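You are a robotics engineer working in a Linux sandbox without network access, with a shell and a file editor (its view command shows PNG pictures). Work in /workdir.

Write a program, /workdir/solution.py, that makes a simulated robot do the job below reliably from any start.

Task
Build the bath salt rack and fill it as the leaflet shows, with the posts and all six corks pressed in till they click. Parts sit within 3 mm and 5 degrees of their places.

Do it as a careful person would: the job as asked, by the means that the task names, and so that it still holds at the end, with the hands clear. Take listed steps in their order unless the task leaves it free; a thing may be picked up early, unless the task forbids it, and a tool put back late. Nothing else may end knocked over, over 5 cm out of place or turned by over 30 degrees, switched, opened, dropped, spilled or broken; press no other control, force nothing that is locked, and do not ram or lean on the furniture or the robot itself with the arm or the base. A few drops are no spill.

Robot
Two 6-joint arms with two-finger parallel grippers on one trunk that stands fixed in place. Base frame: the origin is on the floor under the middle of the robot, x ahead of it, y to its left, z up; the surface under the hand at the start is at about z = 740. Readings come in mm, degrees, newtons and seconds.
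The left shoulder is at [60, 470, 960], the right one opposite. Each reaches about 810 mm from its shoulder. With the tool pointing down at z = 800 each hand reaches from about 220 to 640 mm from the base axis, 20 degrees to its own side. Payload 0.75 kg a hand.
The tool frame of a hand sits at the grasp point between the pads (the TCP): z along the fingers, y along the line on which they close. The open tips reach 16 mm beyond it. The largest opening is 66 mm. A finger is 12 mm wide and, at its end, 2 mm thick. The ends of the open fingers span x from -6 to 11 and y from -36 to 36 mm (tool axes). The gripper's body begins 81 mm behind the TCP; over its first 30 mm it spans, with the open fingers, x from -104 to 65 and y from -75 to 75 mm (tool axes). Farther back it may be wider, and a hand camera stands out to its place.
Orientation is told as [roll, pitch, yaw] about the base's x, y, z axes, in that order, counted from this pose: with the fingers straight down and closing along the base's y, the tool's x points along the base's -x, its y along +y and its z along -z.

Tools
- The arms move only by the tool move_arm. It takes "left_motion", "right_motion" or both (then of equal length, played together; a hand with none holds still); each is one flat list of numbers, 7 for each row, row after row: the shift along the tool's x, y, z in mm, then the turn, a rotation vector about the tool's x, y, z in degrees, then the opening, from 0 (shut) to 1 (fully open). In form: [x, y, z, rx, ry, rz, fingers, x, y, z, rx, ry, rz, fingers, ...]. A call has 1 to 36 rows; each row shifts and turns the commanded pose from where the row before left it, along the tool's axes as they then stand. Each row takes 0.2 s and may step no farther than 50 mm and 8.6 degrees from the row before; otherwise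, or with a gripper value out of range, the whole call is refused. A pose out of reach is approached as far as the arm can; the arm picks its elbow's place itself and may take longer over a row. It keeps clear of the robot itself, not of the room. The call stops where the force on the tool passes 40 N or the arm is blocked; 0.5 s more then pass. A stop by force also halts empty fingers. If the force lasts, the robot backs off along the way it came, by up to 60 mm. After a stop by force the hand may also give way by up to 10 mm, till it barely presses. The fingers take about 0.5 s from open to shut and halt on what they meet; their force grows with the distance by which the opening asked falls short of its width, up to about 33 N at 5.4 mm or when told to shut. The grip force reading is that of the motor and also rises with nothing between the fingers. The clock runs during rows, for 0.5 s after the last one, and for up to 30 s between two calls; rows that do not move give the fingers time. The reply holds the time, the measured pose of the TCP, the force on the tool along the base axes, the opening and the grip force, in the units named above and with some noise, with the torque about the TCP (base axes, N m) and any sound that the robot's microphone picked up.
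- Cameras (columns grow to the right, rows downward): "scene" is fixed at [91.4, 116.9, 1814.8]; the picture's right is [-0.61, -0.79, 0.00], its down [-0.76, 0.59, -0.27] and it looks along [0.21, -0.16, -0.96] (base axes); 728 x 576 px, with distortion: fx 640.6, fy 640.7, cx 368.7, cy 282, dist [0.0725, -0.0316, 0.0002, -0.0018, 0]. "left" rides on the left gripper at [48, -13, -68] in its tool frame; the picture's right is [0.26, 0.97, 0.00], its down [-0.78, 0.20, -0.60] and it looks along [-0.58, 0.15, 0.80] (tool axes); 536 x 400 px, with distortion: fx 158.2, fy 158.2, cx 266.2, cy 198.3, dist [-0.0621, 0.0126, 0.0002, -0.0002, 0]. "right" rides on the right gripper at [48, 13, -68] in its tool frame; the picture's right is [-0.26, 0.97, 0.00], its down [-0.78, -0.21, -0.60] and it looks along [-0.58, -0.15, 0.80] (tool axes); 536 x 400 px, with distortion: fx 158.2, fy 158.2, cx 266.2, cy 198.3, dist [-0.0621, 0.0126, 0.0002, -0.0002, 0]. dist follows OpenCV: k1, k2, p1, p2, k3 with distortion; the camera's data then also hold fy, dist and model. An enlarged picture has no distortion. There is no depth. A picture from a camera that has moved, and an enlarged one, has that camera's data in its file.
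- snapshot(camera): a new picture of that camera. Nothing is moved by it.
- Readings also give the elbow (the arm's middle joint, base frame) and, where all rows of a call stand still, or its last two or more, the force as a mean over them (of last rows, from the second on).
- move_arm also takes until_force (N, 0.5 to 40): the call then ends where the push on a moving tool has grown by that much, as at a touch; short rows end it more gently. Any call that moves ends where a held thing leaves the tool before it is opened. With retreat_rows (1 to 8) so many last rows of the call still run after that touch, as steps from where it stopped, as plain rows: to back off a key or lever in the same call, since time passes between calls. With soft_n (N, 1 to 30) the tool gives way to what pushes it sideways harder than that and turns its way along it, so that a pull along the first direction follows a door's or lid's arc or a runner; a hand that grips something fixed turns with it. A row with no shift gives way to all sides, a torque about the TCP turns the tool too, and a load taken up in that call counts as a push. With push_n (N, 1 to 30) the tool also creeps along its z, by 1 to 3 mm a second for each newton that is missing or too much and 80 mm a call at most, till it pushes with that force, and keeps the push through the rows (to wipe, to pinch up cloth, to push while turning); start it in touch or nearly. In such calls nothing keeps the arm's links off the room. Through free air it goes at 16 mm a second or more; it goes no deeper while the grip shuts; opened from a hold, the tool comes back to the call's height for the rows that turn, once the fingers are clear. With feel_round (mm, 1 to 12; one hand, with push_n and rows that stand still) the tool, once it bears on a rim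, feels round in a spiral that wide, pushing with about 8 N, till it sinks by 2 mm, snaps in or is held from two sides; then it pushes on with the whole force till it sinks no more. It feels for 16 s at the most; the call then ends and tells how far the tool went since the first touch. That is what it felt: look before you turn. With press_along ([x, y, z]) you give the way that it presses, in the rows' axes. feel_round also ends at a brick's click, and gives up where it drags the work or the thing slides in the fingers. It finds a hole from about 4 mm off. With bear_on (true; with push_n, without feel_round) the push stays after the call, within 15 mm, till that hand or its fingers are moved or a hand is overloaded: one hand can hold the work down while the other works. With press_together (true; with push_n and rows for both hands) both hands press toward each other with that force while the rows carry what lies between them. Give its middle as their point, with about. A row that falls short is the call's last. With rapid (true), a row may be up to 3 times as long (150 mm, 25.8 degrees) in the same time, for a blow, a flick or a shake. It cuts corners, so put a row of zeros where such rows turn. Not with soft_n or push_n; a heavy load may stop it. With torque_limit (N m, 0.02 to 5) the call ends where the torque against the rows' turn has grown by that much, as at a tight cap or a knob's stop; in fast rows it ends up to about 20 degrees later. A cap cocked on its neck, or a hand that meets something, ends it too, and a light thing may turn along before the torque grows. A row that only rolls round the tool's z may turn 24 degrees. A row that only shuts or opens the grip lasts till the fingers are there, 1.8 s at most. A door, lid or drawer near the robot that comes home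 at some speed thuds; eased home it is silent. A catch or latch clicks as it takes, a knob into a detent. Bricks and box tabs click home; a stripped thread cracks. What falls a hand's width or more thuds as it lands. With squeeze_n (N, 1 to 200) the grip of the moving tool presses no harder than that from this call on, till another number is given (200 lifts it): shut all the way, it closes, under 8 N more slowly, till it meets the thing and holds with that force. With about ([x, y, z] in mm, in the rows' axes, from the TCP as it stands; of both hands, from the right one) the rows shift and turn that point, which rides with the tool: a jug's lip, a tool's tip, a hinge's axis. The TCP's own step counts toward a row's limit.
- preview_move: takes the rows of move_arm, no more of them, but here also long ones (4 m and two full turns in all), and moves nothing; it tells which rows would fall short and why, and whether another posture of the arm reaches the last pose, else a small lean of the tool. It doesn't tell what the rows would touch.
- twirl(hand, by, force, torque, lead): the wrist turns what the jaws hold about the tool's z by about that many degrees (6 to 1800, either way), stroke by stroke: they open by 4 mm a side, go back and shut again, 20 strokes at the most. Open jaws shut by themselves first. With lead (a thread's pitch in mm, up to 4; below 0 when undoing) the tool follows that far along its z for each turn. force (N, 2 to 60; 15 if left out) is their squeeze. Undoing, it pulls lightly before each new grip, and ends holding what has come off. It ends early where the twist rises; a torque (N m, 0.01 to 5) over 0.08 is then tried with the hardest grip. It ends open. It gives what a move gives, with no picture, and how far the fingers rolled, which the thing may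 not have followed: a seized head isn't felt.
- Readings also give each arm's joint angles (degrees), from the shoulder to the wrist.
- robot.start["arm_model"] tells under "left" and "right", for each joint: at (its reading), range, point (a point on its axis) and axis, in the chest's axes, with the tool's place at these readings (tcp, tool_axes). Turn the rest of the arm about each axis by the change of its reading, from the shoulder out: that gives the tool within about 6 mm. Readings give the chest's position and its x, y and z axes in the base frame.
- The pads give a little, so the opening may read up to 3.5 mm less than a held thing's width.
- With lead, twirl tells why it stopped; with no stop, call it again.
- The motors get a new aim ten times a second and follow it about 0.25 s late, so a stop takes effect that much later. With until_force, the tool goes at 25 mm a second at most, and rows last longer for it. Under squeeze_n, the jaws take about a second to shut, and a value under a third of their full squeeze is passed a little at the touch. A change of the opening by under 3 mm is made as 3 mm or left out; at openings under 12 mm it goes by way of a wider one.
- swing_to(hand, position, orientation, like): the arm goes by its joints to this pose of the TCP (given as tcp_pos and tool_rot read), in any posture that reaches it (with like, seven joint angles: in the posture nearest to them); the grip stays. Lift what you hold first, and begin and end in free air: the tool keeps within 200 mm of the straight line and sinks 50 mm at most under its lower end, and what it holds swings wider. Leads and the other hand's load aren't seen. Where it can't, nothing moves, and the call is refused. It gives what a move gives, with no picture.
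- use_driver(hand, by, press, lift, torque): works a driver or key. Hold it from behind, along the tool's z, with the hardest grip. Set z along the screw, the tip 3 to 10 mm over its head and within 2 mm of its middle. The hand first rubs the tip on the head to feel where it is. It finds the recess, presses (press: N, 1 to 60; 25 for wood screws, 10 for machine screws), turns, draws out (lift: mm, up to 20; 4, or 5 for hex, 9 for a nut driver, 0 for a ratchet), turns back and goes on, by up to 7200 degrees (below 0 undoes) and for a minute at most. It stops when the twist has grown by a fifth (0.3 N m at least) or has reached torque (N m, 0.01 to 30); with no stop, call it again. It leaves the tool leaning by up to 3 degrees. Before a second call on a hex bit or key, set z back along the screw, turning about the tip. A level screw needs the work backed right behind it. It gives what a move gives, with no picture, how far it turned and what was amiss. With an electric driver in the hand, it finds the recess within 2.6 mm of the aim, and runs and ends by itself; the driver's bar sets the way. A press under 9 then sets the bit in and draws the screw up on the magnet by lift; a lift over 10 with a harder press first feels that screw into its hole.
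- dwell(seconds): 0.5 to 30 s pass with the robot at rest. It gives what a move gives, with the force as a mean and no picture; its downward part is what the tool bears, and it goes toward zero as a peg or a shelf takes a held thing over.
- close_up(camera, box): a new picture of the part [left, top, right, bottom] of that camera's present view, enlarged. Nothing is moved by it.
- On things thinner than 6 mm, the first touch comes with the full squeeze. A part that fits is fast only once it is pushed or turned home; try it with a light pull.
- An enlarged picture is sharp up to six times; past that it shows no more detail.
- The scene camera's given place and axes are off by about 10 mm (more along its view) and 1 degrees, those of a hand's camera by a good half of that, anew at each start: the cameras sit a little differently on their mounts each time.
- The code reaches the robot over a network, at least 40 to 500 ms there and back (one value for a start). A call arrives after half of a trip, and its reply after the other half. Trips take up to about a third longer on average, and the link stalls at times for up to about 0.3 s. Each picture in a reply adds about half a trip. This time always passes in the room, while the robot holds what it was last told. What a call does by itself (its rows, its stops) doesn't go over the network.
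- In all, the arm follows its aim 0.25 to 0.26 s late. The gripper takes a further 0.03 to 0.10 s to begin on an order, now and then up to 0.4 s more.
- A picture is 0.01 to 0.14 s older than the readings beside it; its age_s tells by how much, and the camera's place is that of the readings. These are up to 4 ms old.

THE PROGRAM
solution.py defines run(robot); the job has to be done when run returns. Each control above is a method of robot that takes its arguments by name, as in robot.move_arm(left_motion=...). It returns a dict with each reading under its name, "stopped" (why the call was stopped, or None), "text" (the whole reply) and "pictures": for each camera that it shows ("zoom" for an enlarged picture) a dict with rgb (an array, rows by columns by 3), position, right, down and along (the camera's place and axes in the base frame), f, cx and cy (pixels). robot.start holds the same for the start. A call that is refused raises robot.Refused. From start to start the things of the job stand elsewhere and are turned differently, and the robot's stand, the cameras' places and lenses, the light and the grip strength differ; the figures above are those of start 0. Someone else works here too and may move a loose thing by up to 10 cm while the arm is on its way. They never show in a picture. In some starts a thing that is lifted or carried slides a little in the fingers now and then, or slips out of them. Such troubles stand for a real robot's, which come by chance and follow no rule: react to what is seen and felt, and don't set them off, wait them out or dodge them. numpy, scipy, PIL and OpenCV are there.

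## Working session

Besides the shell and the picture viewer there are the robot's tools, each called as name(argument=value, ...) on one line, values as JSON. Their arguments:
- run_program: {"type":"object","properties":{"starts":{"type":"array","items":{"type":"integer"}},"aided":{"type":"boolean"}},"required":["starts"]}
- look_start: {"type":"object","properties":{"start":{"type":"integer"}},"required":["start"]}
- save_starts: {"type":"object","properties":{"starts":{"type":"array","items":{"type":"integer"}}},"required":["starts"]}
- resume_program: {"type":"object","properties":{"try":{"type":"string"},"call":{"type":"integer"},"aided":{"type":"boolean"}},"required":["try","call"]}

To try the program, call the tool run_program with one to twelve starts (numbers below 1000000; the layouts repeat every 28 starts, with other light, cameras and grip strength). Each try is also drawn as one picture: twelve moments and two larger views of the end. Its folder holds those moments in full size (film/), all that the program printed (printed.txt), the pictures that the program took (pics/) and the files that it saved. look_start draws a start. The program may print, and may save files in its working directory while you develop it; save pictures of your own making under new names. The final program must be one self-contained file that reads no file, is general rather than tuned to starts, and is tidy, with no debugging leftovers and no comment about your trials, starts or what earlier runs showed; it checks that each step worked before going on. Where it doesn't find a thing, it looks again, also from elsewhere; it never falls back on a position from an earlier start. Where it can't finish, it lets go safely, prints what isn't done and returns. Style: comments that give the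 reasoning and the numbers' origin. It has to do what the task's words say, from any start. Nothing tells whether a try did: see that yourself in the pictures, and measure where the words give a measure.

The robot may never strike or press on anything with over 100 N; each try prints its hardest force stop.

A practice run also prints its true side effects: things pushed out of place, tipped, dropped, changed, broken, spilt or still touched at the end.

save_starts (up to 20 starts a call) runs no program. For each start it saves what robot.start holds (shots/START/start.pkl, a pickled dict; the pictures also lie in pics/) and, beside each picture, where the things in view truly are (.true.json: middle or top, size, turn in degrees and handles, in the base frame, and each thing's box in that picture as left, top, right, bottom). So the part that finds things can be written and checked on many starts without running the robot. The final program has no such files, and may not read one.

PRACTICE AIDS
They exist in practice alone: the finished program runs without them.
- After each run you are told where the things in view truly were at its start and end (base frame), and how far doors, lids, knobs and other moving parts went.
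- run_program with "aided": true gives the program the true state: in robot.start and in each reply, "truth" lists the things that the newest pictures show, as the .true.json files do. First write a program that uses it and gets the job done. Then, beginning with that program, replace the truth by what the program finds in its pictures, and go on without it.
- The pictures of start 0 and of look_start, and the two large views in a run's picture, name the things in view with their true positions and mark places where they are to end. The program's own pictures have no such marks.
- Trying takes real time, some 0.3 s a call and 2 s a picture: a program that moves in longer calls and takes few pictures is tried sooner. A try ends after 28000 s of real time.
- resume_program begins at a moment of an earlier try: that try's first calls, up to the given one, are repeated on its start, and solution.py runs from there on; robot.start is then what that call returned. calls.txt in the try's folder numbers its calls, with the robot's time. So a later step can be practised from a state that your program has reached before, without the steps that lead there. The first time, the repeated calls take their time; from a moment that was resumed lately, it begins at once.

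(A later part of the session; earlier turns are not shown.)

run_program(starts=[0,3,5,8,13,22])

```text
start 0: the program ran to its end; ended at 1256 s after 651 calls; force stops 0; side effects: none; picture: runs/024_start0/film.png
truly, at the start (base frame, mm): salt rack foot middle [472.0, -2.0, 750.0], turned -94.0 degrees; rack rail middle [476.0, -310.0, 764.0], turned -89.0 degrees; salt tube middle [449.0, 299.0, 802.0], turned -89.0 degrees; salt tube middle [361.0, 217.0, 802.0], turned -89.0 degrees; salt tube middle [358.0, 377.0, 802.0], turned -89.0 degrees; salt tube middle [451.0, 219.0, 802.0], turned -89.0 degrees; salt tube middle [359.0, 297.0, 802.0], turned -89.0 degrees; salt tube middle [448.0, 379.0, 802.0], turned -89.0 degrees; rack post middle [341.0, -402.0, 792.0], turned -89.0 degrees; rack post middle [401.0, -401.0, 792.0], turned -89.0 degrees; tube cork middle [338.0, -212.0, 762.0], turned -89.0 degrees; tube cork middle [339.0, -272.0, 762.0], turned -89.0 degrees; tube cork middle [295.0, -347.0, 752.0], turned -168.0 degrees; tube cork middle [398.0, -211.0, 762.0], turned -89.0 degrees; tube cork middle [399.0, -271.0, 762.0], turned -89.0 degrees; tube cork middle [317.0, -148.0, 752.0], turned 152.0 degrees
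truly, at the end (base frame, mm): salt rack foot middle [337.0, -8.0, 750.0], turned -87.0 degrees; rack rail middle [338.0, -9.0, 820.0], turned -87.0 degrees; salt tube middle [332.0, 82.0, 807.0], turned -174.0 degrees; salt tube middle [335.0, 46.0, 807.0], turned -177.0 degrees; salt tube middle [337.0, 10.0, 807.0], turned 155.0 degrees; salt tube middle [338.0, -26.0, 807.0], turned -173.0 degrees; salt tube middle [341.0, -62.0, 808.0], turned 155.0 degrees; salt tube middle [343.0, -98.0, 808.0], turned 150.0 degrees; rack post middle [330.0, 111.0, 791.0], turned 48.0 degrees; rack post middle [345.0, -128.0, 791.0], turned -55.0 degrees; tube cork middle [332.0, 82.0, 864.0], turned 138.0 degrees; tube cork middle [338.0, -26.0, 864.0], turned -140.0 degrees; tube cork middle [341.0, -62.0, 864.0], turned -175.0 degrees; tube cork middle [335.0, 46.0, 864.0], turned -26.0 degrees; tube cork middle [337.0, 10.0, 864.0], turned -16.0 degrees; tube cork middle [343.0, -98.0, 864.0], turned -144.0 degrees
The rack is built and filled.

start 3: the program ran to its end; ended at 526 s after 261 calls; force stops 0; side effects: salt red is still touched; picture: runs/024_start3/film.png
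truly, at the start (base frame, mm): salt rack foot middle [376.0, -10.0, 750.0], turned 89.0 degrees; rack rail middle [437.0, -305.0, 764.0], turned -90.0 degrees; salt tube middle [408.0, 277.0, 802.0], turned -87.0 degrees; salt tube middle [322.0, 192.0, 802.0], turned -87.0 degrees; salt tube middle [314.0, 352.0, 802.0], turned -87.0 degrees; salt tube middle [412.0, 197.0, 802.0], turned -87.0 degrees; salt tube middle [318.0, 272.0, 802.0], turned -87.0 degrees; salt tube middle [404.0, 357.0, 802.0], turned -87.0 degrees; rack post middle [300.0, -395.0, 792.0], turned -90.0 degrees; rack post middle [360.0, -395.0, 792.0], turned -90.0 degrees; tube cork middle [300.0, -205.0, 762.0], turned -90.0 degrees; tube cork middle [242.0, -327.0, 753.0], turned 88.0 degrees; tube cork middle [280.0, -145.0, 752.0], turned 37.0 degrees; tube cork middle [389.0, -253.0, 761.0], turned 1.0 degrees; tube cork middle [256.0, -232.0, 752.0], turned 66.0 degrees; tube cork middle [360.0, -325.0, 762.0], turned -90.0 degrees
truly, at the end (base frame, mm): salt rack foot middle [375.0, -13.0, 750.0], turned 90.0 degrees; rack rail middle [376.0, -13.0, 820.0], turned -90.0 degrees; salt tube middle [411.0, 279.0, 848.0], turned 122.0 degrees; salt tube middle [322.0, 192.0, 802.0], turned -87.0 degrees; salt tube middle [314.0, 352.0, 802.0], turned -87.0 degrees; salt tube middle [412.0, 197.0, 802.0], turned -87.0 degrees; salt tube middle [318.0, 272.0, 802.0], turned -87.0 degrees; salt tube middle [404.0, 357.0, 802.0], turned -87.0 degrees; rack post middle [376.0, 107.0, 791.0], turned 19.0 degrees; rack post middle [375.0, -133.0, 791.0], turned 90.0 degrees; tube cork middle [300.0, -205.0, 762.0], turned -90.0 degrees; tube cork middle [242.0, -327.0, 753.0], turned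 88.0 degrees; tube cork middle [280.0, -145.0, 752.0], turned 37.0 degrees; tube cork middle [390.0, -253.0, 761.0], turned 1.0 degrees; tube cork middle [256.0, -232.0, 752.0], turned 66.0 degrees; tube cork middle [360.0, -325.0, 762.0], turned -90.0 degrees
Stopped: the red tube does not find its hole.
While clearing the hands: the red tube does not find its hole.
Not done: red tube, cork of the red tube, orange tube, cork of the orange tube, yellow tube, cork of the yellow tube, green tube, cork of the green tube, blue tube, cork of the blue tube, purple tube, cork of the purple tube

start 5: the program ran to its end; ended at 575 s after 276 calls; force stops 0; side effects: none; picture: runs/024_start5/film.png
truly, at the start (base frame, mm): salt rack foot middle [513.0, -114.0, 750.0], turned -85.0 degrees; rack rail middle [537.0, -405.0, 764.0], turned -90.0 degrees; salt tube middle [499.0, 173.0, 802.0], turned -93.0 degrees; salt tube middle [406.0, 97.0, 802.0], turned -93.0 degrees; salt tube middle [413.0, 257.0, 802.0], turned -93.0 degrees; salt tube middle [496.0, 93.0, 802.0], turned -93.0 degrees; salt tube middle [409.0, 177.0, 802.0], turned -93.0 degrees; salt tube middle [503.0, 253.0, 802.0], turned -93.0 degrees; rack post middle [400.0, -495.0, 792.0], turned -90.0 degrees; rack post middle [460.0, -495.0, 792.0], turned -90.0 degrees; tube cork middle [400.0, -305.0, 762.0], turned -90.0 degrees; tube cork middle [393.0, -243.0, 752.0], turned -121.0 degrees; tube cork middle [355.0, -362.0, 752.0], turned -160.0 degrees; tube cork middle [460.0, -305.0, 762.0], turned -90.0 degrees; tube cork middle [460.0, -365.0, 762.0], turned -90.0 degrees; tube cork middle [359.0, -440.0, 752.0], turned -51.0 degrees
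truly, at the end (base frame, mm): salt rack foot middle [379.0, -128.0, 750.0], turned -91.0 degrees; rack rail middle [378.0, -127.0, 820.0], turned -91.0 degrees; salt tube middle [499.0, 174.0, 802.0], turned -92.0 degrees; salt tube middle [380.0, -37.0, 807.0], turned 174.0 degrees; salt tube middle [379.0, -73.0, 807.0], turned 174.0 degrees; salt tube middle [496.0, 93.0, 802.0], turned -93.0 degrees; salt tube middle [409.0, 177.0, 802.0], turned -93.0 degrees; salt tube middle [503.0, 253.0, 802.0], turned -93.0 degrees; rack post middle [381.0, -8.0, 791.0], turned -33.0 degrees; rack post middle [377.0, -248.0, 791.0], turned -45.0 degrees; tube cork middle [400.0, -305.0, 762.0], turned -90.0 degrees; tube cork middle [402.0, -604.0, 752.0], turned -120.0 degrees; tube cork middle [355.0, -362.0, 752.0], turned -160.0 degrees; tube cork middle [460.0, -305.0, 762.0], turned -90.0 degrees; tube cork middle [460.0, -365.0, 762.0], turned -90.0 degrees; tube cork middle [359.0, -440.0, 752.0], turned -51.0 degrees
Stopped: the foot is not where it was.
Not done: red tube, cork of the red tube, cork of the orange tube, cork of the yellow tube, green tube, cork of the green tube, blue tube, cork of the blue tube, purple tube, cork of the purple tube

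start 8: the program ran to its end; ended at 1208 s after 539 calls; force stops 0; side effects: none; picture: runs/024_start8/film.png
truly, at the start (base frame, mm): salt rack foot middle [549.0, -40.0, 750.0], turned -88.0 degrees; rack rail middle [587.0, -355.0, 764.0], turned -90.0 degrees; salt tube middle [558.0, 246.0, 802.0], turned -89.0 degrees; salt tube middle [470.0, 164.0, 802.0], turned -89.0 degrees; salt tube middle [466.0, 324.0, 802.0], turned -89.0 degrees; salt tube middle [560.0, 166.0, 802.0], turned -89.0 degrees; salt tube middle [468.0, 244.0, 802.0], turned -89.0 degrees; salt tube middle [556.0, 326.0, 802.0], turned -89.0 degrees; rack post middle [450.0, -445.0, 792.0], turned -90.0 degrees; rack post middle [510.0, -445.0, 792.0], turned -90.0 degrees; tube cork middle [409.0, -284.0, 752.0], turned -55.0 degrees; tube cork middle [407.0, -438.0, 752.0], turned -108.0 degrees; tube cork middle [414.0, -191.0, 752.0], turned -112.0 degrees; tube cork middle [510.0, -255.0, 762.0], turned -90.0 degrees; tube cork middle [636.0, -330.0, 752.0], turned 175.0 degrees; tube cork middle [554.0, -406.0, 760.0], turned 90.0 degrees
truly, at the end (base frame, mm): salt rack foot middle [425.0, -38.0, 750.0], turned -90.0 degrees; rack rail middle [426.0, -39.0, 820.0], turned -90.0 degrees; salt tube middle [426.0, 52.0, 807.0], turned -165.0 degrees; salt tube middle [426.0, 16.0, 808.0], turned 178.0 degrees; salt tube middle [426.0, -20.0, 807.0], turned -135.0 degrees; salt tube middle [426.0, -56.0, 808.0], turned -165.0 degrees; salt tube middle [426.0, -92.0, 807.0], turned -71.0 degrees; salt tube middle [425.0, -129.0, 807.0], turned -60.0 degrees; rack post middle [426.0, 82.0, 791.0], turned -115.0 degrees; rack post middle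 [425.0, -158.0, 791.0], turned -84.0 degrees; tube cork middle [426.0, 16.0, 864.0], turned -121.0 degrees; tube cork middle [426.0, -20.0, 864.0], turned -140.0 degrees; tube cork middle [426.0, -56.0, 864.0], turned 19.0 degrees; tube cork middle [426.0, 52.0, 864.0], turned -20.0 degrees; tube cork middle [636.0, -330.0, 752.0], turned 175.0 degrees; tube cork middle [426.0, -92.0, 864.0], turned -89.0 degrees
Stopped: there is no cork to be had.
Not done: cork of the purple tube

start 13: the program ran to its end; ended at 235 s after 95 calls; force stops 5, the hardest at 44 N; side effects: none; picture: runs/024_start13/film.png
truly, at the start (base frame, mm): salt rack foot middle [379.0, -47.0, 750.0], turned -71.0 degrees; rack rail middle [437.0, -355.0, 764.0], turned -90.0 degrees; salt tube middle [415.0, 235.0, 802.0], turned -90.0 degrees; salt tube middle [325.0, 155.0, 802.0], turned -90.0 degrees; salt tube middle [325.0, 315.0, 802.0], turned -90.0 degrees; salt tube middle [415.0, 155.0, 802.0], turned -90.0 degrees; salt tube middle [325.0, 235.0, 802.0], turned -90.0 degrees; salt tube middle [415.0, 315.0, 802.0], turned -90.0 degrees; rack post middle [300.0, -445.0, 792.0], turned -90.0 degrees; rack post middle [360.0, -445.0, 792.0], turned -90.0 degrees; tube cork middle [257.0, -348.0, 752.0], turned 175.0 degrees; tube cork middle [260.0, -246.0, 752.0], turned -92.0 degrees; tube cork middle [246.0, -435.0, 753.0], turned 150.0 degrees; tube cork middle [368.0, -175.0, 752.0], turned 44.0 degrees; tube cork middle [360.0, -315.0, 762.0], turned -90.0 degrees; tube cork middle [360.0, -375.0, 762.0], turned -90.0 degrees
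truly, at the end (base frame, mm): salt rack foot middle [383.0, -42.0, 750.0], turned -69.0 degrees; rack rail middle [437.0, -355.0, 764.0], turned -90.0 degrees; salt tube middle [415.0, 235.0, 802.0], turned -90.0 degrees; salt tube middle [325.0, 155.0, 802.0], turned -90.0 degrees; salt tube middle [325.0, 315.0, 802.0], turned -90.0 degrees; salt tube middle [415.0, 155.0, 802.0], turned -90.0 degrees; salt tube middle [325.0, 235.0, 802.0], turned -90.0 degrees; salt tube middle [415.0, 315.0, 802.0], turned -90.0 degrees; rack post middle [300.0, -445.0, 792.0], turned -90.0 degrees; rack post middle [360.0, -445.0, 792.0], turned -90.0 degrees; tube cork middle [257.0, -348.0, 752.0], turned 175.0 degrees; tube cork middle [260.0, -246.0, 752.0], turned -92.0 degrees; tube cork middle [246.0, -435.0, 753.0], turned 150.0 degrees; tube cork middle [368.0, -175.0, 752.0], turned 44.0 degrees; tube cork middle [360.0, -315.0, 762.0], turned -90.0 degrees; tube cork middle [360.0, -375.0, 762.0], turned -90.0 degrees
Stopped: the right arm stopped: stopped in row 4 (right hand): the force on the tool passed its limit at 43 N (the readings are from after the stop); the commanded pose is now the measured one.
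Not done: left post, right post, rail, red tube, cork of the red tube, orange tube, cork of the orange tube, yellow tube, cork of the yellow tube, green tube, cork of the green tube, blue tube, cork of the blue tube, purple tube, cork of the purple tube

start 22: the program ran to its end; ended at 1122 s after 602 calls; force stops 0; side effects: none; picture: runs/024_start22/film.png
truly, at the start (base frame, mm): salt rack foot middle [492.0, -68.0, 750.0], turned -88.0 degrees; rack rail middle [537.0, -355.0, 764.0], turned -90.0 degrees; salt tube middle [504.0, 236.0, 802.0], turned -91.0 degrees; salt tube middle [413.0, 158.0, 802.0], turned -91.0 degrees; salt tube middle [416.0, 318.0, 802.0], turned -91.0 degrees; salt tube middle [503.0, 156.0, 802.0], turned -91.0 degrees; salt tube middle [415.0, 238.0, 802.0], turned -91.0 degrees; salt tube middle [506.0, 316.0, 802.0], turned -91.0 degrees; rack post middle [400.0, -445.0, 792.0], turned -90.0 degrees; rack post middle [460.0, -445.0, 792.0], turned -90.0 degrees; tube cork middle [406.0, -173.0, 752.0], turned -120.0 degrees; tube cork middle [400.0, -315.0, 762.0], turned -90.0 degrees; tube cork middle [460.0, -255.0, 762.0], turned 42.0 degrees; tube cork middle [354.0, -318.0, 752.0], turned -100.0 degrees; tube cork middle [460.0, -315.0, 762.0], turned -90.0 degrees; tube cork middle [357.0, -414.0, 752.0], turned 71.0 degrees
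truly, at the end (base frame, mm): salt rack foot middle [379.0, -43.0, 750.0], turned -91.0 degrees; rack rail middle [379.0, -43.0, 820.0], turned -91.0 degrees; salt tube middle [381.0, 47.0, 807.0], turned -171.0 degrees; salt tube middle [380.0, 11.0, 807.0], turned -167.0 degrees; salt tube middle [380.0, -25.0, 807.0], turned 159.0 degrees; salt tube middle [380.0, -61.0, 807.0], turned -160.0 degrees; salt tube middle [379.0, -97.0, 808.0], turned -175.0 degrees; salt tube middle [379.0, -132.0, 808.0], turned 164.0 degrees; rack post middle [381.0, 77.0, 791.0], turned 27.0 degrees; rack post middle [378.0, -163.0, 791.0], turned -59.0 degrees; tube cork middle [381.0, 47.0, 864.0], turned 41.0 degrees; tube cork middle [380.0, -25.0, 864.0], turned 5.0 degrees; tube cork middle [380.0, 11.0, 864.0], turned 98.0 degrees; tube cork middle [379.0, -97.0, 864.0], turned 173.0 degrees; tube cork middle [380.0, -61.0, 864.0], turned -35.0 degrees; tube cork middle [379.0, -132.0, 864.0], turned -30.0 degrees
truly, parts that move: kitchen scale tare button slides from 0 (shut) to 2 (open) mm: -0 at the start, -0 to -0 on the way, -0 at the end
The rack is built and filled.
```

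```bash
cd /workdir; for s in 0 3 5 8 13 22; do echo "== $s"; grep -E "TROUBLE|DROPPED|DONE|PROUD|FOOT|Traceback|EXAMINED|CORK" runs/024_start$s/log.txt | cut -c1-170; done
```

```text
== 0
[32] CORK 2.2 [ 316.7 -152.2  752.1] 0.92 -111.52
[32] CORK 2.17 [ 293.  -350.5  751.7] 1.01 164.9
[32] CORK 1.85 [ 398.3 -275.8  762. ] 3.67 -158.97
[32] CORK 1.74 [ 337.8 -215.5  761.8] 3.12 176.53
[32] CORK 1.68 [ 338. -276.  762.] 1.6 176.07
[32] CORK 1.77 [ 398.1 -215.5  761.9] 3.41 -165.88
[32] FOOT [473.6  -7.7] -4.25 [329.1 -14. ] 719.14 636.43 [ -1.8 192.9 118.6  58.  118.1  58.5] [ -1.8 192.9 121.7  58.  118.1  64.7] 1
[55] FOOT [473.5  -7.8] -4.33 [329.4 -13.8] 719.14 636.86 [357.7 192.8 118.5  57.9 118.   58.4] [357.7 192.8 121.6  57.9 118.   64.6] 0
[73] FOOT [330.1 -11.1] -0.51 [330.1 -11.1] 639.3 639.3 [360.5 195.3 124.   60.5 120.7  66.7] [360.5 195.3 124.   60.5 120.7  66.7] 0
[105] TROUBLE the post does not find its hole
[121] PROUD post 1.3 True [-0.3 -0.4 57.3]
[121] DONE left post
[149] PROUD post -0.72 True [-0.2  0.1 57.3]
[149] DONE right post
[176] PROUD rail -0.31 False [-0.7 -0.2 57.3]
[176] DONE rail
[206] PROUD yellow tube 1.06 False [-0.4  0.5 57.3]
[206] DONE yellow tube
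[231] PROUD orange tube 1.11 False [-0.2  0.5 57.3]
[231] DONE orange tube
[253] PROUD red tube 1.62 False [ 0.2  0.3 57.3]
[253] DONE red tube
[285] TROUBLE the purple tube does not find its hole
[310] TROUBLE the purple tube does not find its hole
[311] TROUBLE the purple tube is held so that it does not reach its place
[315] TROUBLE the purple tube is not seen in the fingers
[316] TROUBLE the purple tube is held so that it does not reach its place
[366] PROUD purple tube 1.29 False [-0.3  0.4 57.3]
[366] DONE purple tube
[389] PROUD blue tube -0.22 False [-0.2  0.1 57.3]
[389] DONE blue tube
[417] PROUD green tube 0.61 False [-0.2  0.4 57.3]
[417] DONE green tube
[422] CORK 2.01 [ 337.4 -515.5  752.3] 2.09 109.9
[422] CORK 2.13 [ 292.7 -350.6  751.8] 1.0 133.78
[422] CORK 1.69 [ 337.2 -276.   762. ] 1.46 161.35
[422] CORK 1.88 [ 397.5 -276.   762. ] 3.68 -149.62
[422] CORK 1.76 [ 337.3 -215.6  761.8] 2.94 -172.87
[422] CORK 1.78 [ 397.6 -215.7  761.9] 3.74 -169.8
[453] PROUD cork 0.94 True [ 0.3  0.5 57.3]
[453] DONE cork of the red tube
[478] PROUD cork 0.93 True [ 0.8  0.  57.3]
[478] DONE cork of the orange tube
[508] PROUD cork -0.6 True [ 0.7  0.8 57.3]
[508] DONE cork of the yellow tube
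[512] EXAMINED 1.87 [ 336.8 -276.6  762.5] 1.1 168.9
[538] PROUD cork 0.18 True [ 0.5  0.3 57.3]
[538] DONE cork of the green tube
[567] TROUBLE the cork does not find its hole
[585] PROUD cork 2.58 True [-0.2  0.1 57.3]
[585] DONE cork of the blue tube
[587] TROUBLE the cork is not where it was
[591] CORK 1.9 [ 388.6 -562.8  751.8] 3.25 108.88
[628] TROUBLE the cork does not find its hole
[650] PROUD cork 2.25 True [ 0.   0.3 57.3]
[650] DONE cork of the purple tube
== 3
[32] CORK 2.23 [ 277.7 -144.1  752. ] 2.13 -146.49
[32] CORK 2.15 [ 254.9 -231.1  751.7] 0.85 -164.24
[32] CORK 1.94 [ 360.6 -323.4  761.9] 4.37 166.29
[32] CORK 1.92 [ 241.1 -325.9  752.9] 88.78 179.21
[32] CORK 1.77 [ 298.8 -203.2  761.9] 3.08 -178.35
[32] CORK 1.46 [ 391.6 -250.6  758.3] 1.95 96.67
[32] FOOT [371.4  -8.6] -179.78 [371.4  -8.6] 659.18 659.18 [ 43.3 107.7 170.9 194.6  60.   98.2] [ 43.3 107.7 170.9 194.6  60.   98.2] 0
[58] PROUD post -0.65 True [ 0.2  0.5 57.3]
[58] DONE right post
[82] PROUD post -0.72 True [-0.4  0.2 57.3]
[82] DONE left post
[92] TROUBLE the foot is not where it was
[112] PROUD rail -0.34 False [-0.6 -0.1 57.3]
[112] DONE rail
[145] TROUBLE the red tube does not find its hole
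[165] TROUBLE the red tube does not find its hole
[184] TROUBLE the red tube does not find its hole
[202] TROUBLE the red tube does not find its hole
[222] TROUBLE the red tube does not find its hole
[243] TROUBLE the red tube does not find its hole
== 5
[32] CORK 2.22 [ 386.2 -228.4  751.9] 0.4 -160.83
[32] CORK 2.21 [ 349.2 -347.5  751.5] 1.22 -24.74
[32] CORK 2.14 [ 353.9 -425.6  751.8] 0.78 101.46
[32] CORK 1.83 [ 454.9 -349.7  762. ] 2.29 -174.61
[32] CORK 1.9 [ 394.1 -289.8  761.7] 2.28 161.78
[32] CORK 1.88 [ 454.4 -289.4  761.8] 2.68 167.84
[32] FOOT [504.5 -96.4] 5.54 [ 370.8 -111.9] 797.14 740.23 [ -2.2  91.6 169.6  99.3  34.7  39.8] [ -2.2  91.6 169.6 103.5  34.7  52.6] 1
[52] FOOT [504.8 -96.3] 5.83 [ 370.2 -111.9] 797.47 740.12 [333.8  91.1 169.1  98.6  34.2  39.1] [333.8  91.1 169.1 103.1  34.2  52.2] 0
[54] TROUBLE the foot is not where it was
[58] FOOT [409.6 -87.8] -19.61 [ 370.2 -111.9] 717.49 740.14 [333.8  91.1 169.1 103.1  34.2  52.3] [333.8  91.1 169.1 103.1  34.2  52.3] 0
[73] FOOT [ 372.  -112.4] -0.6 [ 372.  -112.4] 740.73 740.73 [332.9  91.  168.9 102.3  33.4  51.8] [332.9  91.  168.9 102.3  33.4  51.8] 0
[99] PROUD post 0.59 True [-0.2 -0.1 57.3]
[99] DONE left post
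[125] PROUD post -0.25 True [-0.4  0.2 57.3]
[125] DONE right post
[147] PROUD rail -0.53 False [-0.3 -0.1 57.3]
[147] DONE rail
[176] PROUD yellow tube 0.98 False [-0.1  0.5 57.3]
[176] DONE yellow tube
[200] PROUD orange tube 0.35 False [ 0.1 -0.  57.3]
[200] DONE orange tube
[211] TROUBLE the foot is not where it was
[221] TROUBLE the foot is not where it was
[231] TROUBLE the foot is not where it was
[241] TROUBLE the foot is not where it was
[251] TROUBLE the foot is not where it was
[261] TROUBLE the foot is not where it was
== 8
[34] CORK 2.26 [ 417.4 -190.7  751.8] 0.63 -97.74
[34] CORK 2.27 [ 410.8 -437.8  751.8] 1.38 140.8
[34] CORK 2.24 [ 412.5 -283.6  751.6] 0.64 2.76
[34] CORK 1.95 [ 514.  -254.3  761.8] 2.52 170.49
[34] CORK 1.48 [ 557.8 -405.2  759.8] 86.95 0.74
[34] CORK 1.31 [ 636.8 -329.2  753.4] 4.68 17.71
[34] FOOT [551.7 -39.5] 2.35 [431.2 -34.3] 777.87 700.85 [ 11.6 258.1 104.3  69.9 221.7 152.7] [ 12.4 259.4 105.4  87.  243.2 221.4] 1
[57] FOOT [551.6 -39.5] 2.4 [430.6 -34.3] 777.83 700.56 [372.3 257.9 104.1  69.6 221.3 152.2] [376.1 259.2 105.2  86.8 243.1 221.3] 0
[74] FOOT [429.7 -35.4] -0.2 [429.7 -35.4] 700.85 700.85 [375.  258.2 104.2  86.4 242.4 221.5] [375.  258.2 104.2  86.4 242.4 221.5] 0
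[101] PROUD post 0.09 True [-0.   0.2 57.3]
[101] DONE left post
[128] PROUD post -0.44 True [-0.3  0.3 57.3]
[128] DONE right post
[150] PROUD rail -0.28 False [ 0.1 -0.1 57.3]
[150] DONE rail
[186] PROUD yellow tube 0.95 False [-0.5  0.4 57.3]
[186] DONE yellow tube
[209] PROUD orange tube 0.24 False [-0.1  0.3 57.3]
[209] DONE orange tube
[234] PROUD red tube 1.36 False [ 0.2  0.5 57.3]
[234] DONE red tube
[269] PROUD purple tube 1.34 False [-0.1  0.3 57.3]
[269] DONE purple tube
[293] PROUD blue tube 0.73 False [-0.2  0.1 57.3]
[293] DONE blue tube
[325] PROUD green tube 0.09 False [-0.3  0.5 57.3]
[325] DONE green tube
[330] CORK 2.34 [ 411.3 -437.8  751.8] 1.76 135.07
[330] CORK 2.26 [ 412.8 -283.5  751.6] 0.63 11.52
[330] CORK 2.12 [ 456.2 -553.6  752.2] 2.37 92.94
[330] CORK 1.97 [ 513.9 -254.   761.8] 2.69 174.13
[330] CORK 1.48 [ 557.9 -405.5  758.8] 84.89 0.67
[330] CORK 1.05 [ 642.3 -329.6  750.9] 177.59 -22.92
[337] EXAMINED 1.28 [ 644.1 -332.6  752.2] 177.07 124.16
[341] EXAMINED 1.56 [ 556.7 -405.2  759.6] 88.45 0.11
[367] PROUD cork 0.89 True [ 0.1  0.4 57.3]
[367] DONE cork of the red tube
[369] TROUBLE the cork is not where it was
[373] CORK 2.28 [ 411.2 -437.2  751.8] 1.5 171.78
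[373] CORK 2.22 [ 412.9 -283.1  751.6] 0.89 -7.76
[373] CORK 2.06 [ 455.8 -552.9  752.4] 2.14 81.03
[373] CORK 1.46 [ 557.6 -405.5  759. ] 84.81 0.47
[373] CORK 1.27 [ 649.2 -329.7  752.5] 176.63 144.37
[380] EXAMINED 1.29 [ 643.2 -329.8  751.6] 178.61 -98.37
[384] EXAMINED 1.57 [ 556.3 -405.2  760.1] 88.4 0.08
[410] PROUD cork 0.11 True [ 0.4  0.5 57.3]
[410] DONE cork of the orange tube
[439] PROUD cork -0.76 True [ 0.5  0.7 57.3]
[439] DONE cork of the yellow tube
[466] PROUD cork 2.07 True [ 1.2 -0.3 57.3]
[466] DONE cork of the green tube
[493] EXAMINED 1.79 [ 458.2 -552.9  753.2] 90.46 167.28
[526] PROUD cork 0.65 True [-0.   1.1 57.3]
[526] DONE cork of the blue tube
[528] TROUBLE there is no cork to be had
[530] TROUBLE there is no cork to be had
[532] TROUBLE there is no cork to be had
[534] TROUBLE there is no cork to be had
[536] TROUBLE there is no cork to be had
[538] TROUBLE there is no cork to be had
== 13
[32] CORK 2.15 [ 264.5 -249.   751.6] 1.22 -162.16
[32] CORK 1.99 [ 260.7 -351.5  751.6] 1.2 84.34
[32] CORK 1.99 [ 364.4 -379.4  761.9] 3.97 166.53
[32] CORK 1.89 [ 364.8 -318.9  762. ] 3.67 -157.3
[32] CORK 1.92 [ 249.1 -438.3  752.9] 82.97 -120.88
[32] CORK 1.56 [ 373.2 -179.4  751.8] 179.1 -8.36
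[32] FOOT [386.  -50.6] 18.83 [283.8 -47.9] 702.23 647.76 [ 55.4 157.6 180.1 119.8 243.2  -0.3] [ 57.3 159.6 192.1 133.7 244.4  38.7] 1
[36] EXAMINED 1.86 [ 373.7 -179.8  751.1] 178.48 127.25
[36] FOOT [386.3 -50.7] 18.75 [284.1 -48. ] 702.43 647.89 [ 55.5 157.7 180.3 120.  243.3  -1. ] [ 57.4 159.7 192.2 133.8 244.5  39. ] 1
[45] TROUBLE the right arm stopped: stopped in row 5 (right hand): the force on the tool passed its limit at 40 N (the readings are from after the stop); the commanded po
[47] FOOT [384.7 -51.3] 18.9 [282.4 -48.1] 702.2 647.45 [ 54.9 157.  179.3 119.  242.7  -1.1] [ 56.9 159.1 191.7 133.3 244.   39. ] 1
[53] TROUBLE the right arm stopped: stopped in row 5 (right hand): the force on the tool passed its limit at 43 N (the readings are from after the stop); the commanded po
[55] FOOT [384.3 -51.4] 18.99 [281.6 -48.1] 702.05 647.2 [ 54.7 156.8 179.  118.7 242.5  -0.9] [ 56.7 159.  191.5 133.1 243.8  39. ] 1
[65] TROUBLE the right arm stopped: stopped in row 3 (right hand): the force on the tool passed its limit at 44 N (the readings are from after the stop); the commanded po
[67] FOOT [384.1 -51.4] 19.05 [281.1 -48.1] 701.98 647.06 [ 54.6 156.7 178.9 118.6 242.3  -0.8] [ 56.6 158.9 191.4 133.  243.7  39. ] 1
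[72] TROUBLE the cork board is not where it was
[76] FOOT [384.1 -51.4] 19.06 [280.4 -49.2] 701.99 647.93 [ 55.6 157.8 180.5 120.2 243.3  -0.8] [ 57.4 159.7 192.3 133.8 244.6  39. ] 1
[85] TROUBLE the right arm stopped: stopped in row 3 (right hand): the force on the tool passed its limit at 40 N (the readings are from after the stop); the commanded po
[87] FOOT [384.1 -51.1] 19.07 [288.3 -49. ] 701.74 650.11 [ 56.9 159.1 182.7 122.3 244.6  -1. ] [ 58.6 160.9 193.5 135.  245.8  39.4] 1
[93] TROUBLE the right arm stopped: stopped in row 4 (right hand): the force on the tool passed its limit at 43 N (the readings are from after the stop); the commanded po
== 22
[32] CORK 2.22 [ 360.9 -413.3  751.8] 1.58 118.55
[32] CORK 2.25 [ 357.6 -317.1  751.5] 0.8 8.34
[32] CORK 1.96 [ 404.  -313.9  762.1] 0.81 172.55
[32] CORK 1.82 [ 464.3 -313.8  762. ] 2.21 -167.36
[32] CORK 1.89 [ 464.2 -253.4  761.8] 2.69 175.36
[32] CORK 1.99 [ 410.  -171.3  751.2] 179.32 -103.46
[32] FOOT [496.4 -66.3] 2.22 [383.2 -41.9] 765.44 683.2 [218.6 125.3 112.6 102.4  42.5  -0.9] [227.4 131.4 128.3 134.6  78.7  -0.9] 1
[36] EXAMINED 1.89 [ 410.  -171.8  750.8] 178.32 129.2
[36] FOOT [496.6 -66.2] 2.26 [383.2 -41.8] 765.46 683.2 [218.6 125.4 112.7 102.5  42.5  -1.4] [227.4 131.4 128.3 134.6  78.8  -1.3] 1
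[54] FOOT [496.1 -66.5] 2.07 [383.3 -41.9] 765.27 683.27 [218.7 125.4 112.7 102.6  42.6 347. ] [227.5 131.4 128.4 134.7  78.8 367.1] 0
[69] FOOT [385.6 -42.9] -0.2 [385.6 -42.9] 685.2 685.2 [226.6 130.5 127.5 133.2  77.  366.2] [226.6 130.5 127.5 133.2  77.  366.2] 0
[100] PROUD post 0.62 True [-0.2 -0.  57.3]
[100] DONE left post
[126] PROUD post 0.12 True [-0.3  0.2 57.3]
[126] DONE right post
[147] PROUD rail -0.39 False [-0.1 -0.  57.3]
[147] DONE rail
[178] PROUD yellow tube 0.06 False [-0.   0.  57.3]
[178] DONE yellow tube
[202] PROUD orange tube 1.58 False [-0.2  0.1 57.3]
[202] DONE orange tube
[230] TROUBLE the red tube does not find its hole
[253] PROUD red tube 0.67 False [-0.5  0.5 57.3]
[253] DONE red tube
[289] TROUBLE the purple tube does not find its hole
[290] TROUBLE the purple tube is held so that it does not reach its place
[339] TROUBLE the purple tube does not find its hole
[362] TROUBLE the purple tube does not find its hole
[379] PROUD purple tube 0.97 False [-0.4  0.3 57.3]
[379] DONE purple tube
[411] PROUD blue tube 0.93 False [-0.2  0.1 57.3]
[411] DONE blue tube
[433] PROUD green tube 1.3 False [-0.1  0.4 57.3]
[433] DONE green tube
[438] CORK 2.21 [ 361.1 -413.3  751.7] 1.65 142.36
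[438] CORK 2.19 [ 357.8 -317.   751.6] 0.73 -52.81
[438] CORK 1.9 [ 403.6 -313.5  762.1] 1.15 168.1
[438] CORK 1.92 [ 464.2 -253.5  761.9] 2.71 174.02
[438] CORK 1.86 [ 463.9 -313.8  761.9] 1.94 -171.23
[438] CORK 1.79 [ 409.6 -555.9  752.7] 89.99 167.24
[442] EXAMINED 1.81 [ 409.2 -556.1  753.2] 90.52 166.23
[470] PROUD cork 0.29 True [ 1.7 -0.7 57.3]
[470] DONE cork of the red tube
[495] PROUD cork -0.84 True [-0.6  0.2 57.3]
[495] DONE cork of the orange tube
[522] PROUD cork -0.02 True [ 0.4  0.1 57.3]
[522] DONE cork of the yellow tube
[548] PROUD cork 0.42 True [ 0.1  0.2 57.3]
[548] DONE cork of the green tube
[574] PROUD cork 0.64 True [ 0.   0.1 57.3]
[574] DONE cork of the blue tube
[601] PROUD cork 0.85 True [ 0.6  0.7 57.3]
[601] DONE cork of the purple tube
```

```bash
cd /workdir && L() { awk -v a=$2 -v b=$3 '{n=substr($1,2)+0} n>=a&&n<=b' runs/$1/log.txt | grep -v "guess" | cut -c1-${4:-200}; }; L 024_start3 113 166 | grep -v "settle"
```

```text
[113]  travel left [404.3 278.  916.3] 0.0 (0, 0) 15 [-44.7   8.7 113.2  38.2  54.6 -94.5] None
[115]   locate left tube board 0.83 682 [-0.9 -0.7  0.6 -0.  -0.   0. ] [1.6 1.7 1.2 0.3 0.3 0.3]
[115]   refine red tube 0.85 153 [-0.2  0.2  0.2  0.6 -0.   0. ] [0.3 0.3 0.2 0.3 0.3 1. ]
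[121]   locate left tube board 0.85 461 [ 0.1 -0.4 -0.2  0.1 -0.1 -0. ] [0.7 0.7 0.7 0.2 0.2 0.1]
[121]   refine red tube 0.77 148 [-0.2 -0.3  0.2 -0.2 -0.1 -0. ] [0.3 0.3 0.2 0.2 0.3 1. ]
[121]   off by [ 1.7  0.2 -0.3]
[122]   width 23.0
[123]  travel left [ 372.3 -101.6  954.7] 0.0 (130, 0) 20 [-60.1  45.9  43.4  -6.2  60.1  20. ] 10.24
[126]   locate left foot 0.78 346 [ 0.3 -1.7  0.6 -0.   0.5  0.1] [2.1 2.2 1.3 0.3 0.4 0.4]
[126]   refine red tube 0.79 259 [ 0.7 -1.1 -0.  -3.  -2.3 -0.1] [0.2 0.3 0.2 0.3 0.2 0.5]
[126]   at [ 2.6 -1.2 98.2] [-3.1  2.4 57.2] grip [  0.4  -0.3 101.5]
[128]   locate left foot 0.74 179 [ 0.1 -0.2  0.   0.   0.   0.1] [0.6 0.6 0.6 0.2 0.2 0.2]
[128]   refine red tube 0.72 135 [ 0.2  0.1  0.1 -0.1  0.   0. ] [0.2 0.3 0.3 0.4 0.2 0.5]
[128]   at [-0.   3.  81.8] [ 0.1 -0.3 57.3] grip [  0.5  -0.4 101.4]
[135]   enter 0 -0.25 -0.29 -0.97 0.8
[136]   enter 1 -0.17 -0.35 -1.04 3.1
[137]   enter 2 -2.37 -0.24 -0.85 2.8
[138]   enter 3 -0.11 2.79 -1.03 4.1
[139]   enter 4 1.11 0.47 -1.23 4.4
[140]   enter 5 2.26 -2.25 -1.27 2.5
[141]   enter 6 -0.67 0.8 -0.95 2.1
[142]   enter 7 0.29 0.42 -0.92 5.1
[143]   enter 8 1.05 2.65 -1.15 -0.8
[144]   enter 9 1.35 -0.43 -1.18 4.3
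[145] TROUBLE the red tube does not find its hole
[145] CHECKPOINT trouble
[146]  travel left [ 372.9 -102.7  954.7] 0.0 (0, 0) 4 [-62.2  49.8  34.9   1.5  67.3   0.3] 0.3
[149]   locate left foot 0.79 466 [-0.2  0.8  0.2 -0.1  0.1 -0.1] [2.6 2.1 0.7 0.2 0.2 1. ]
[149]   refine red tube 0.67 257 [ 0.1 -0.3 -0.2  1.1  0.5 -0. ] [0.3 0.4 0.3 0.3 0.3 0.5]
[149]   at [-0.4  2.3 87. ] [ 0.5 -1.3 57.3] grip [  0.2  -0.5 101.5]
[152]   locate left foot 0.8 233 [ 0.1  0.4  0.  -0.  -0.  -0. ] [0.4 0.5 0.4 0.2 0.1 0.1]
[152]   refine red tube 0.67 137 [ 0.2 -0.1 -0.   0.2  0.2 -0. ] [0.3 0.4 0.3 0.3 0.3 0.5]
[152]   at [-1.2  1.4 81.4] [ 0.4 -0.2 57.3] grip [  0.1  -0.7 101.6]
[155]   enter 0 0.63 -0.99 -1.39 6.7
[156]   enter 1 1.03 -0.03 -1.42 9.6
[157]   enter 2 -2.91 -1.34 -0.95 -0.3
[158]   enter 3 0.13 0.81 -1.17 8.0
[159]   enter 4 0.65 -0.56 -1.34 2.7
[160]   enter 5 2.11 -0.97 -1.75 3.4
[161]   enter 6 -4.65 1.68 -0.69 -3.9
[162]   enter 7 0.31 0.04 -1.57 5.4
[163]   enter 8 2.83 1.63 -1.57 2.7
[164]   enter 9 1.39 -4.1 -1.54 1.1
[165] TROUBLE the red tube does not find its hole
[165] CHECKPOINT trouble
[166]  travel left [ 372.3 -101.2  954.9] 0.0 (0, 0) 2 [-62.1  46.9  40.8   1.3  62.7   0.5] 0.07
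```

```bash
cd /workdir && cat > L <<'EOF'
#!/bin/bash
# L run from to [width]
awk -v a=$2 -v b=$3 '{n=substr($1,2)+0} n>=a&&n<=b' runs/$1/log.txt | grep -v "guess" | cut -c1-${4:-200}
EOF
chmod +x L; cat dev/mont.py; ls runs/024_start3/v | sed -n 30,70p | tr '\n' ' '
```

```text
import sys,cv2,numpy as np
def mont(files,out,cols=2,scale=1.0,labels=None):
    ims=[cv2.imread(f) if isinstance(f,str) else f for f in files]
    h=max(i.shape[0] for i in ims); w=max(i.shape[1] for i in ims)
    rows=(len(ims)+cols-1)//cols
    M=np.zeros((rows*h,cols*w,3),np.uint8)
    for k,i in enumerate(ims):
        i=i.copy()
        if labels: cv2.putText(i,str(labels[k]),(5,20),0,0.7,(0,255,255),2)
        M[k//cols*h:k//cols*h+i.shape[0],k%cols*w:k%cols*w+i.shape[1]]=i
    if scale!=1: M=cv2.resize(M,None,fx=scale,fy=scale,interpolation=cv2.INTER_AREA if scale<1 else cv2.INTER_CUBIC)
    cv2.imwrite(out,M)
if __name__=='__main__':
    mont(sys.argv[4:],sys.argv[1],int(sys.argv[2]),float(sys.argv[3]),[f.split('/')[-1][:-4] for f in sys.argv[4:]])
0071_30_foot.jpg 0071_31_post.jpg 0082_32_foot.jpg 0082_33_post.jpg 0084_34_corkboard.jpg 0084_35_rail.jpg 0087_36_corkboard.jpg 0087_37_rail.jpg 0092_38_lost.jpg 0096_39_foot.jpg 0098_40_foot.jpg 0102_41_foot.jpg 0102_42_rail.jpg 0112_43_foot.jpg 0112_44_rail.jpg 0115_45_tubeboard.jpg 0115_46_tube.jpg 0121_47_tubeboard.jpg 0121_48_tube.jpg 0126_49_foot.jpg 0126_50_tube.jpg 0128_51_foot.jpg 0128_52_tube.jpg 0149_53_foot.jpg 0149_54_tube.jpg 0152_55_foot.jpg 0152_56_tube.jpg 0169_57_foot.jpg 0169_58_tube.jpg 0171_59_foot.jpg 0171_60_tube.jpg 0188_61_foot.jpg 0188_62_tube.jpg 0190_63_foot.jpg 0190_64_tube.jpg 0206_65_foot.jpg 0206_66_tube.jpg 0208_67_foot.jpg 0208_68_tube.jpg 0226_69_foot.jpg 0226_70_tube.jpg 
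```

```bash
cd /workdir && python3 dev/mont.py /tmp/m.png 2 1 runs/024_start3/v/0126_49_foot.jpg runs/024_start3/v/0128_51_foot.jpg runs/024_start3/v/0128_52_tube.jpg runs/024_start3/v/0092_38_lost.jpg
```

```text
(no output)
```

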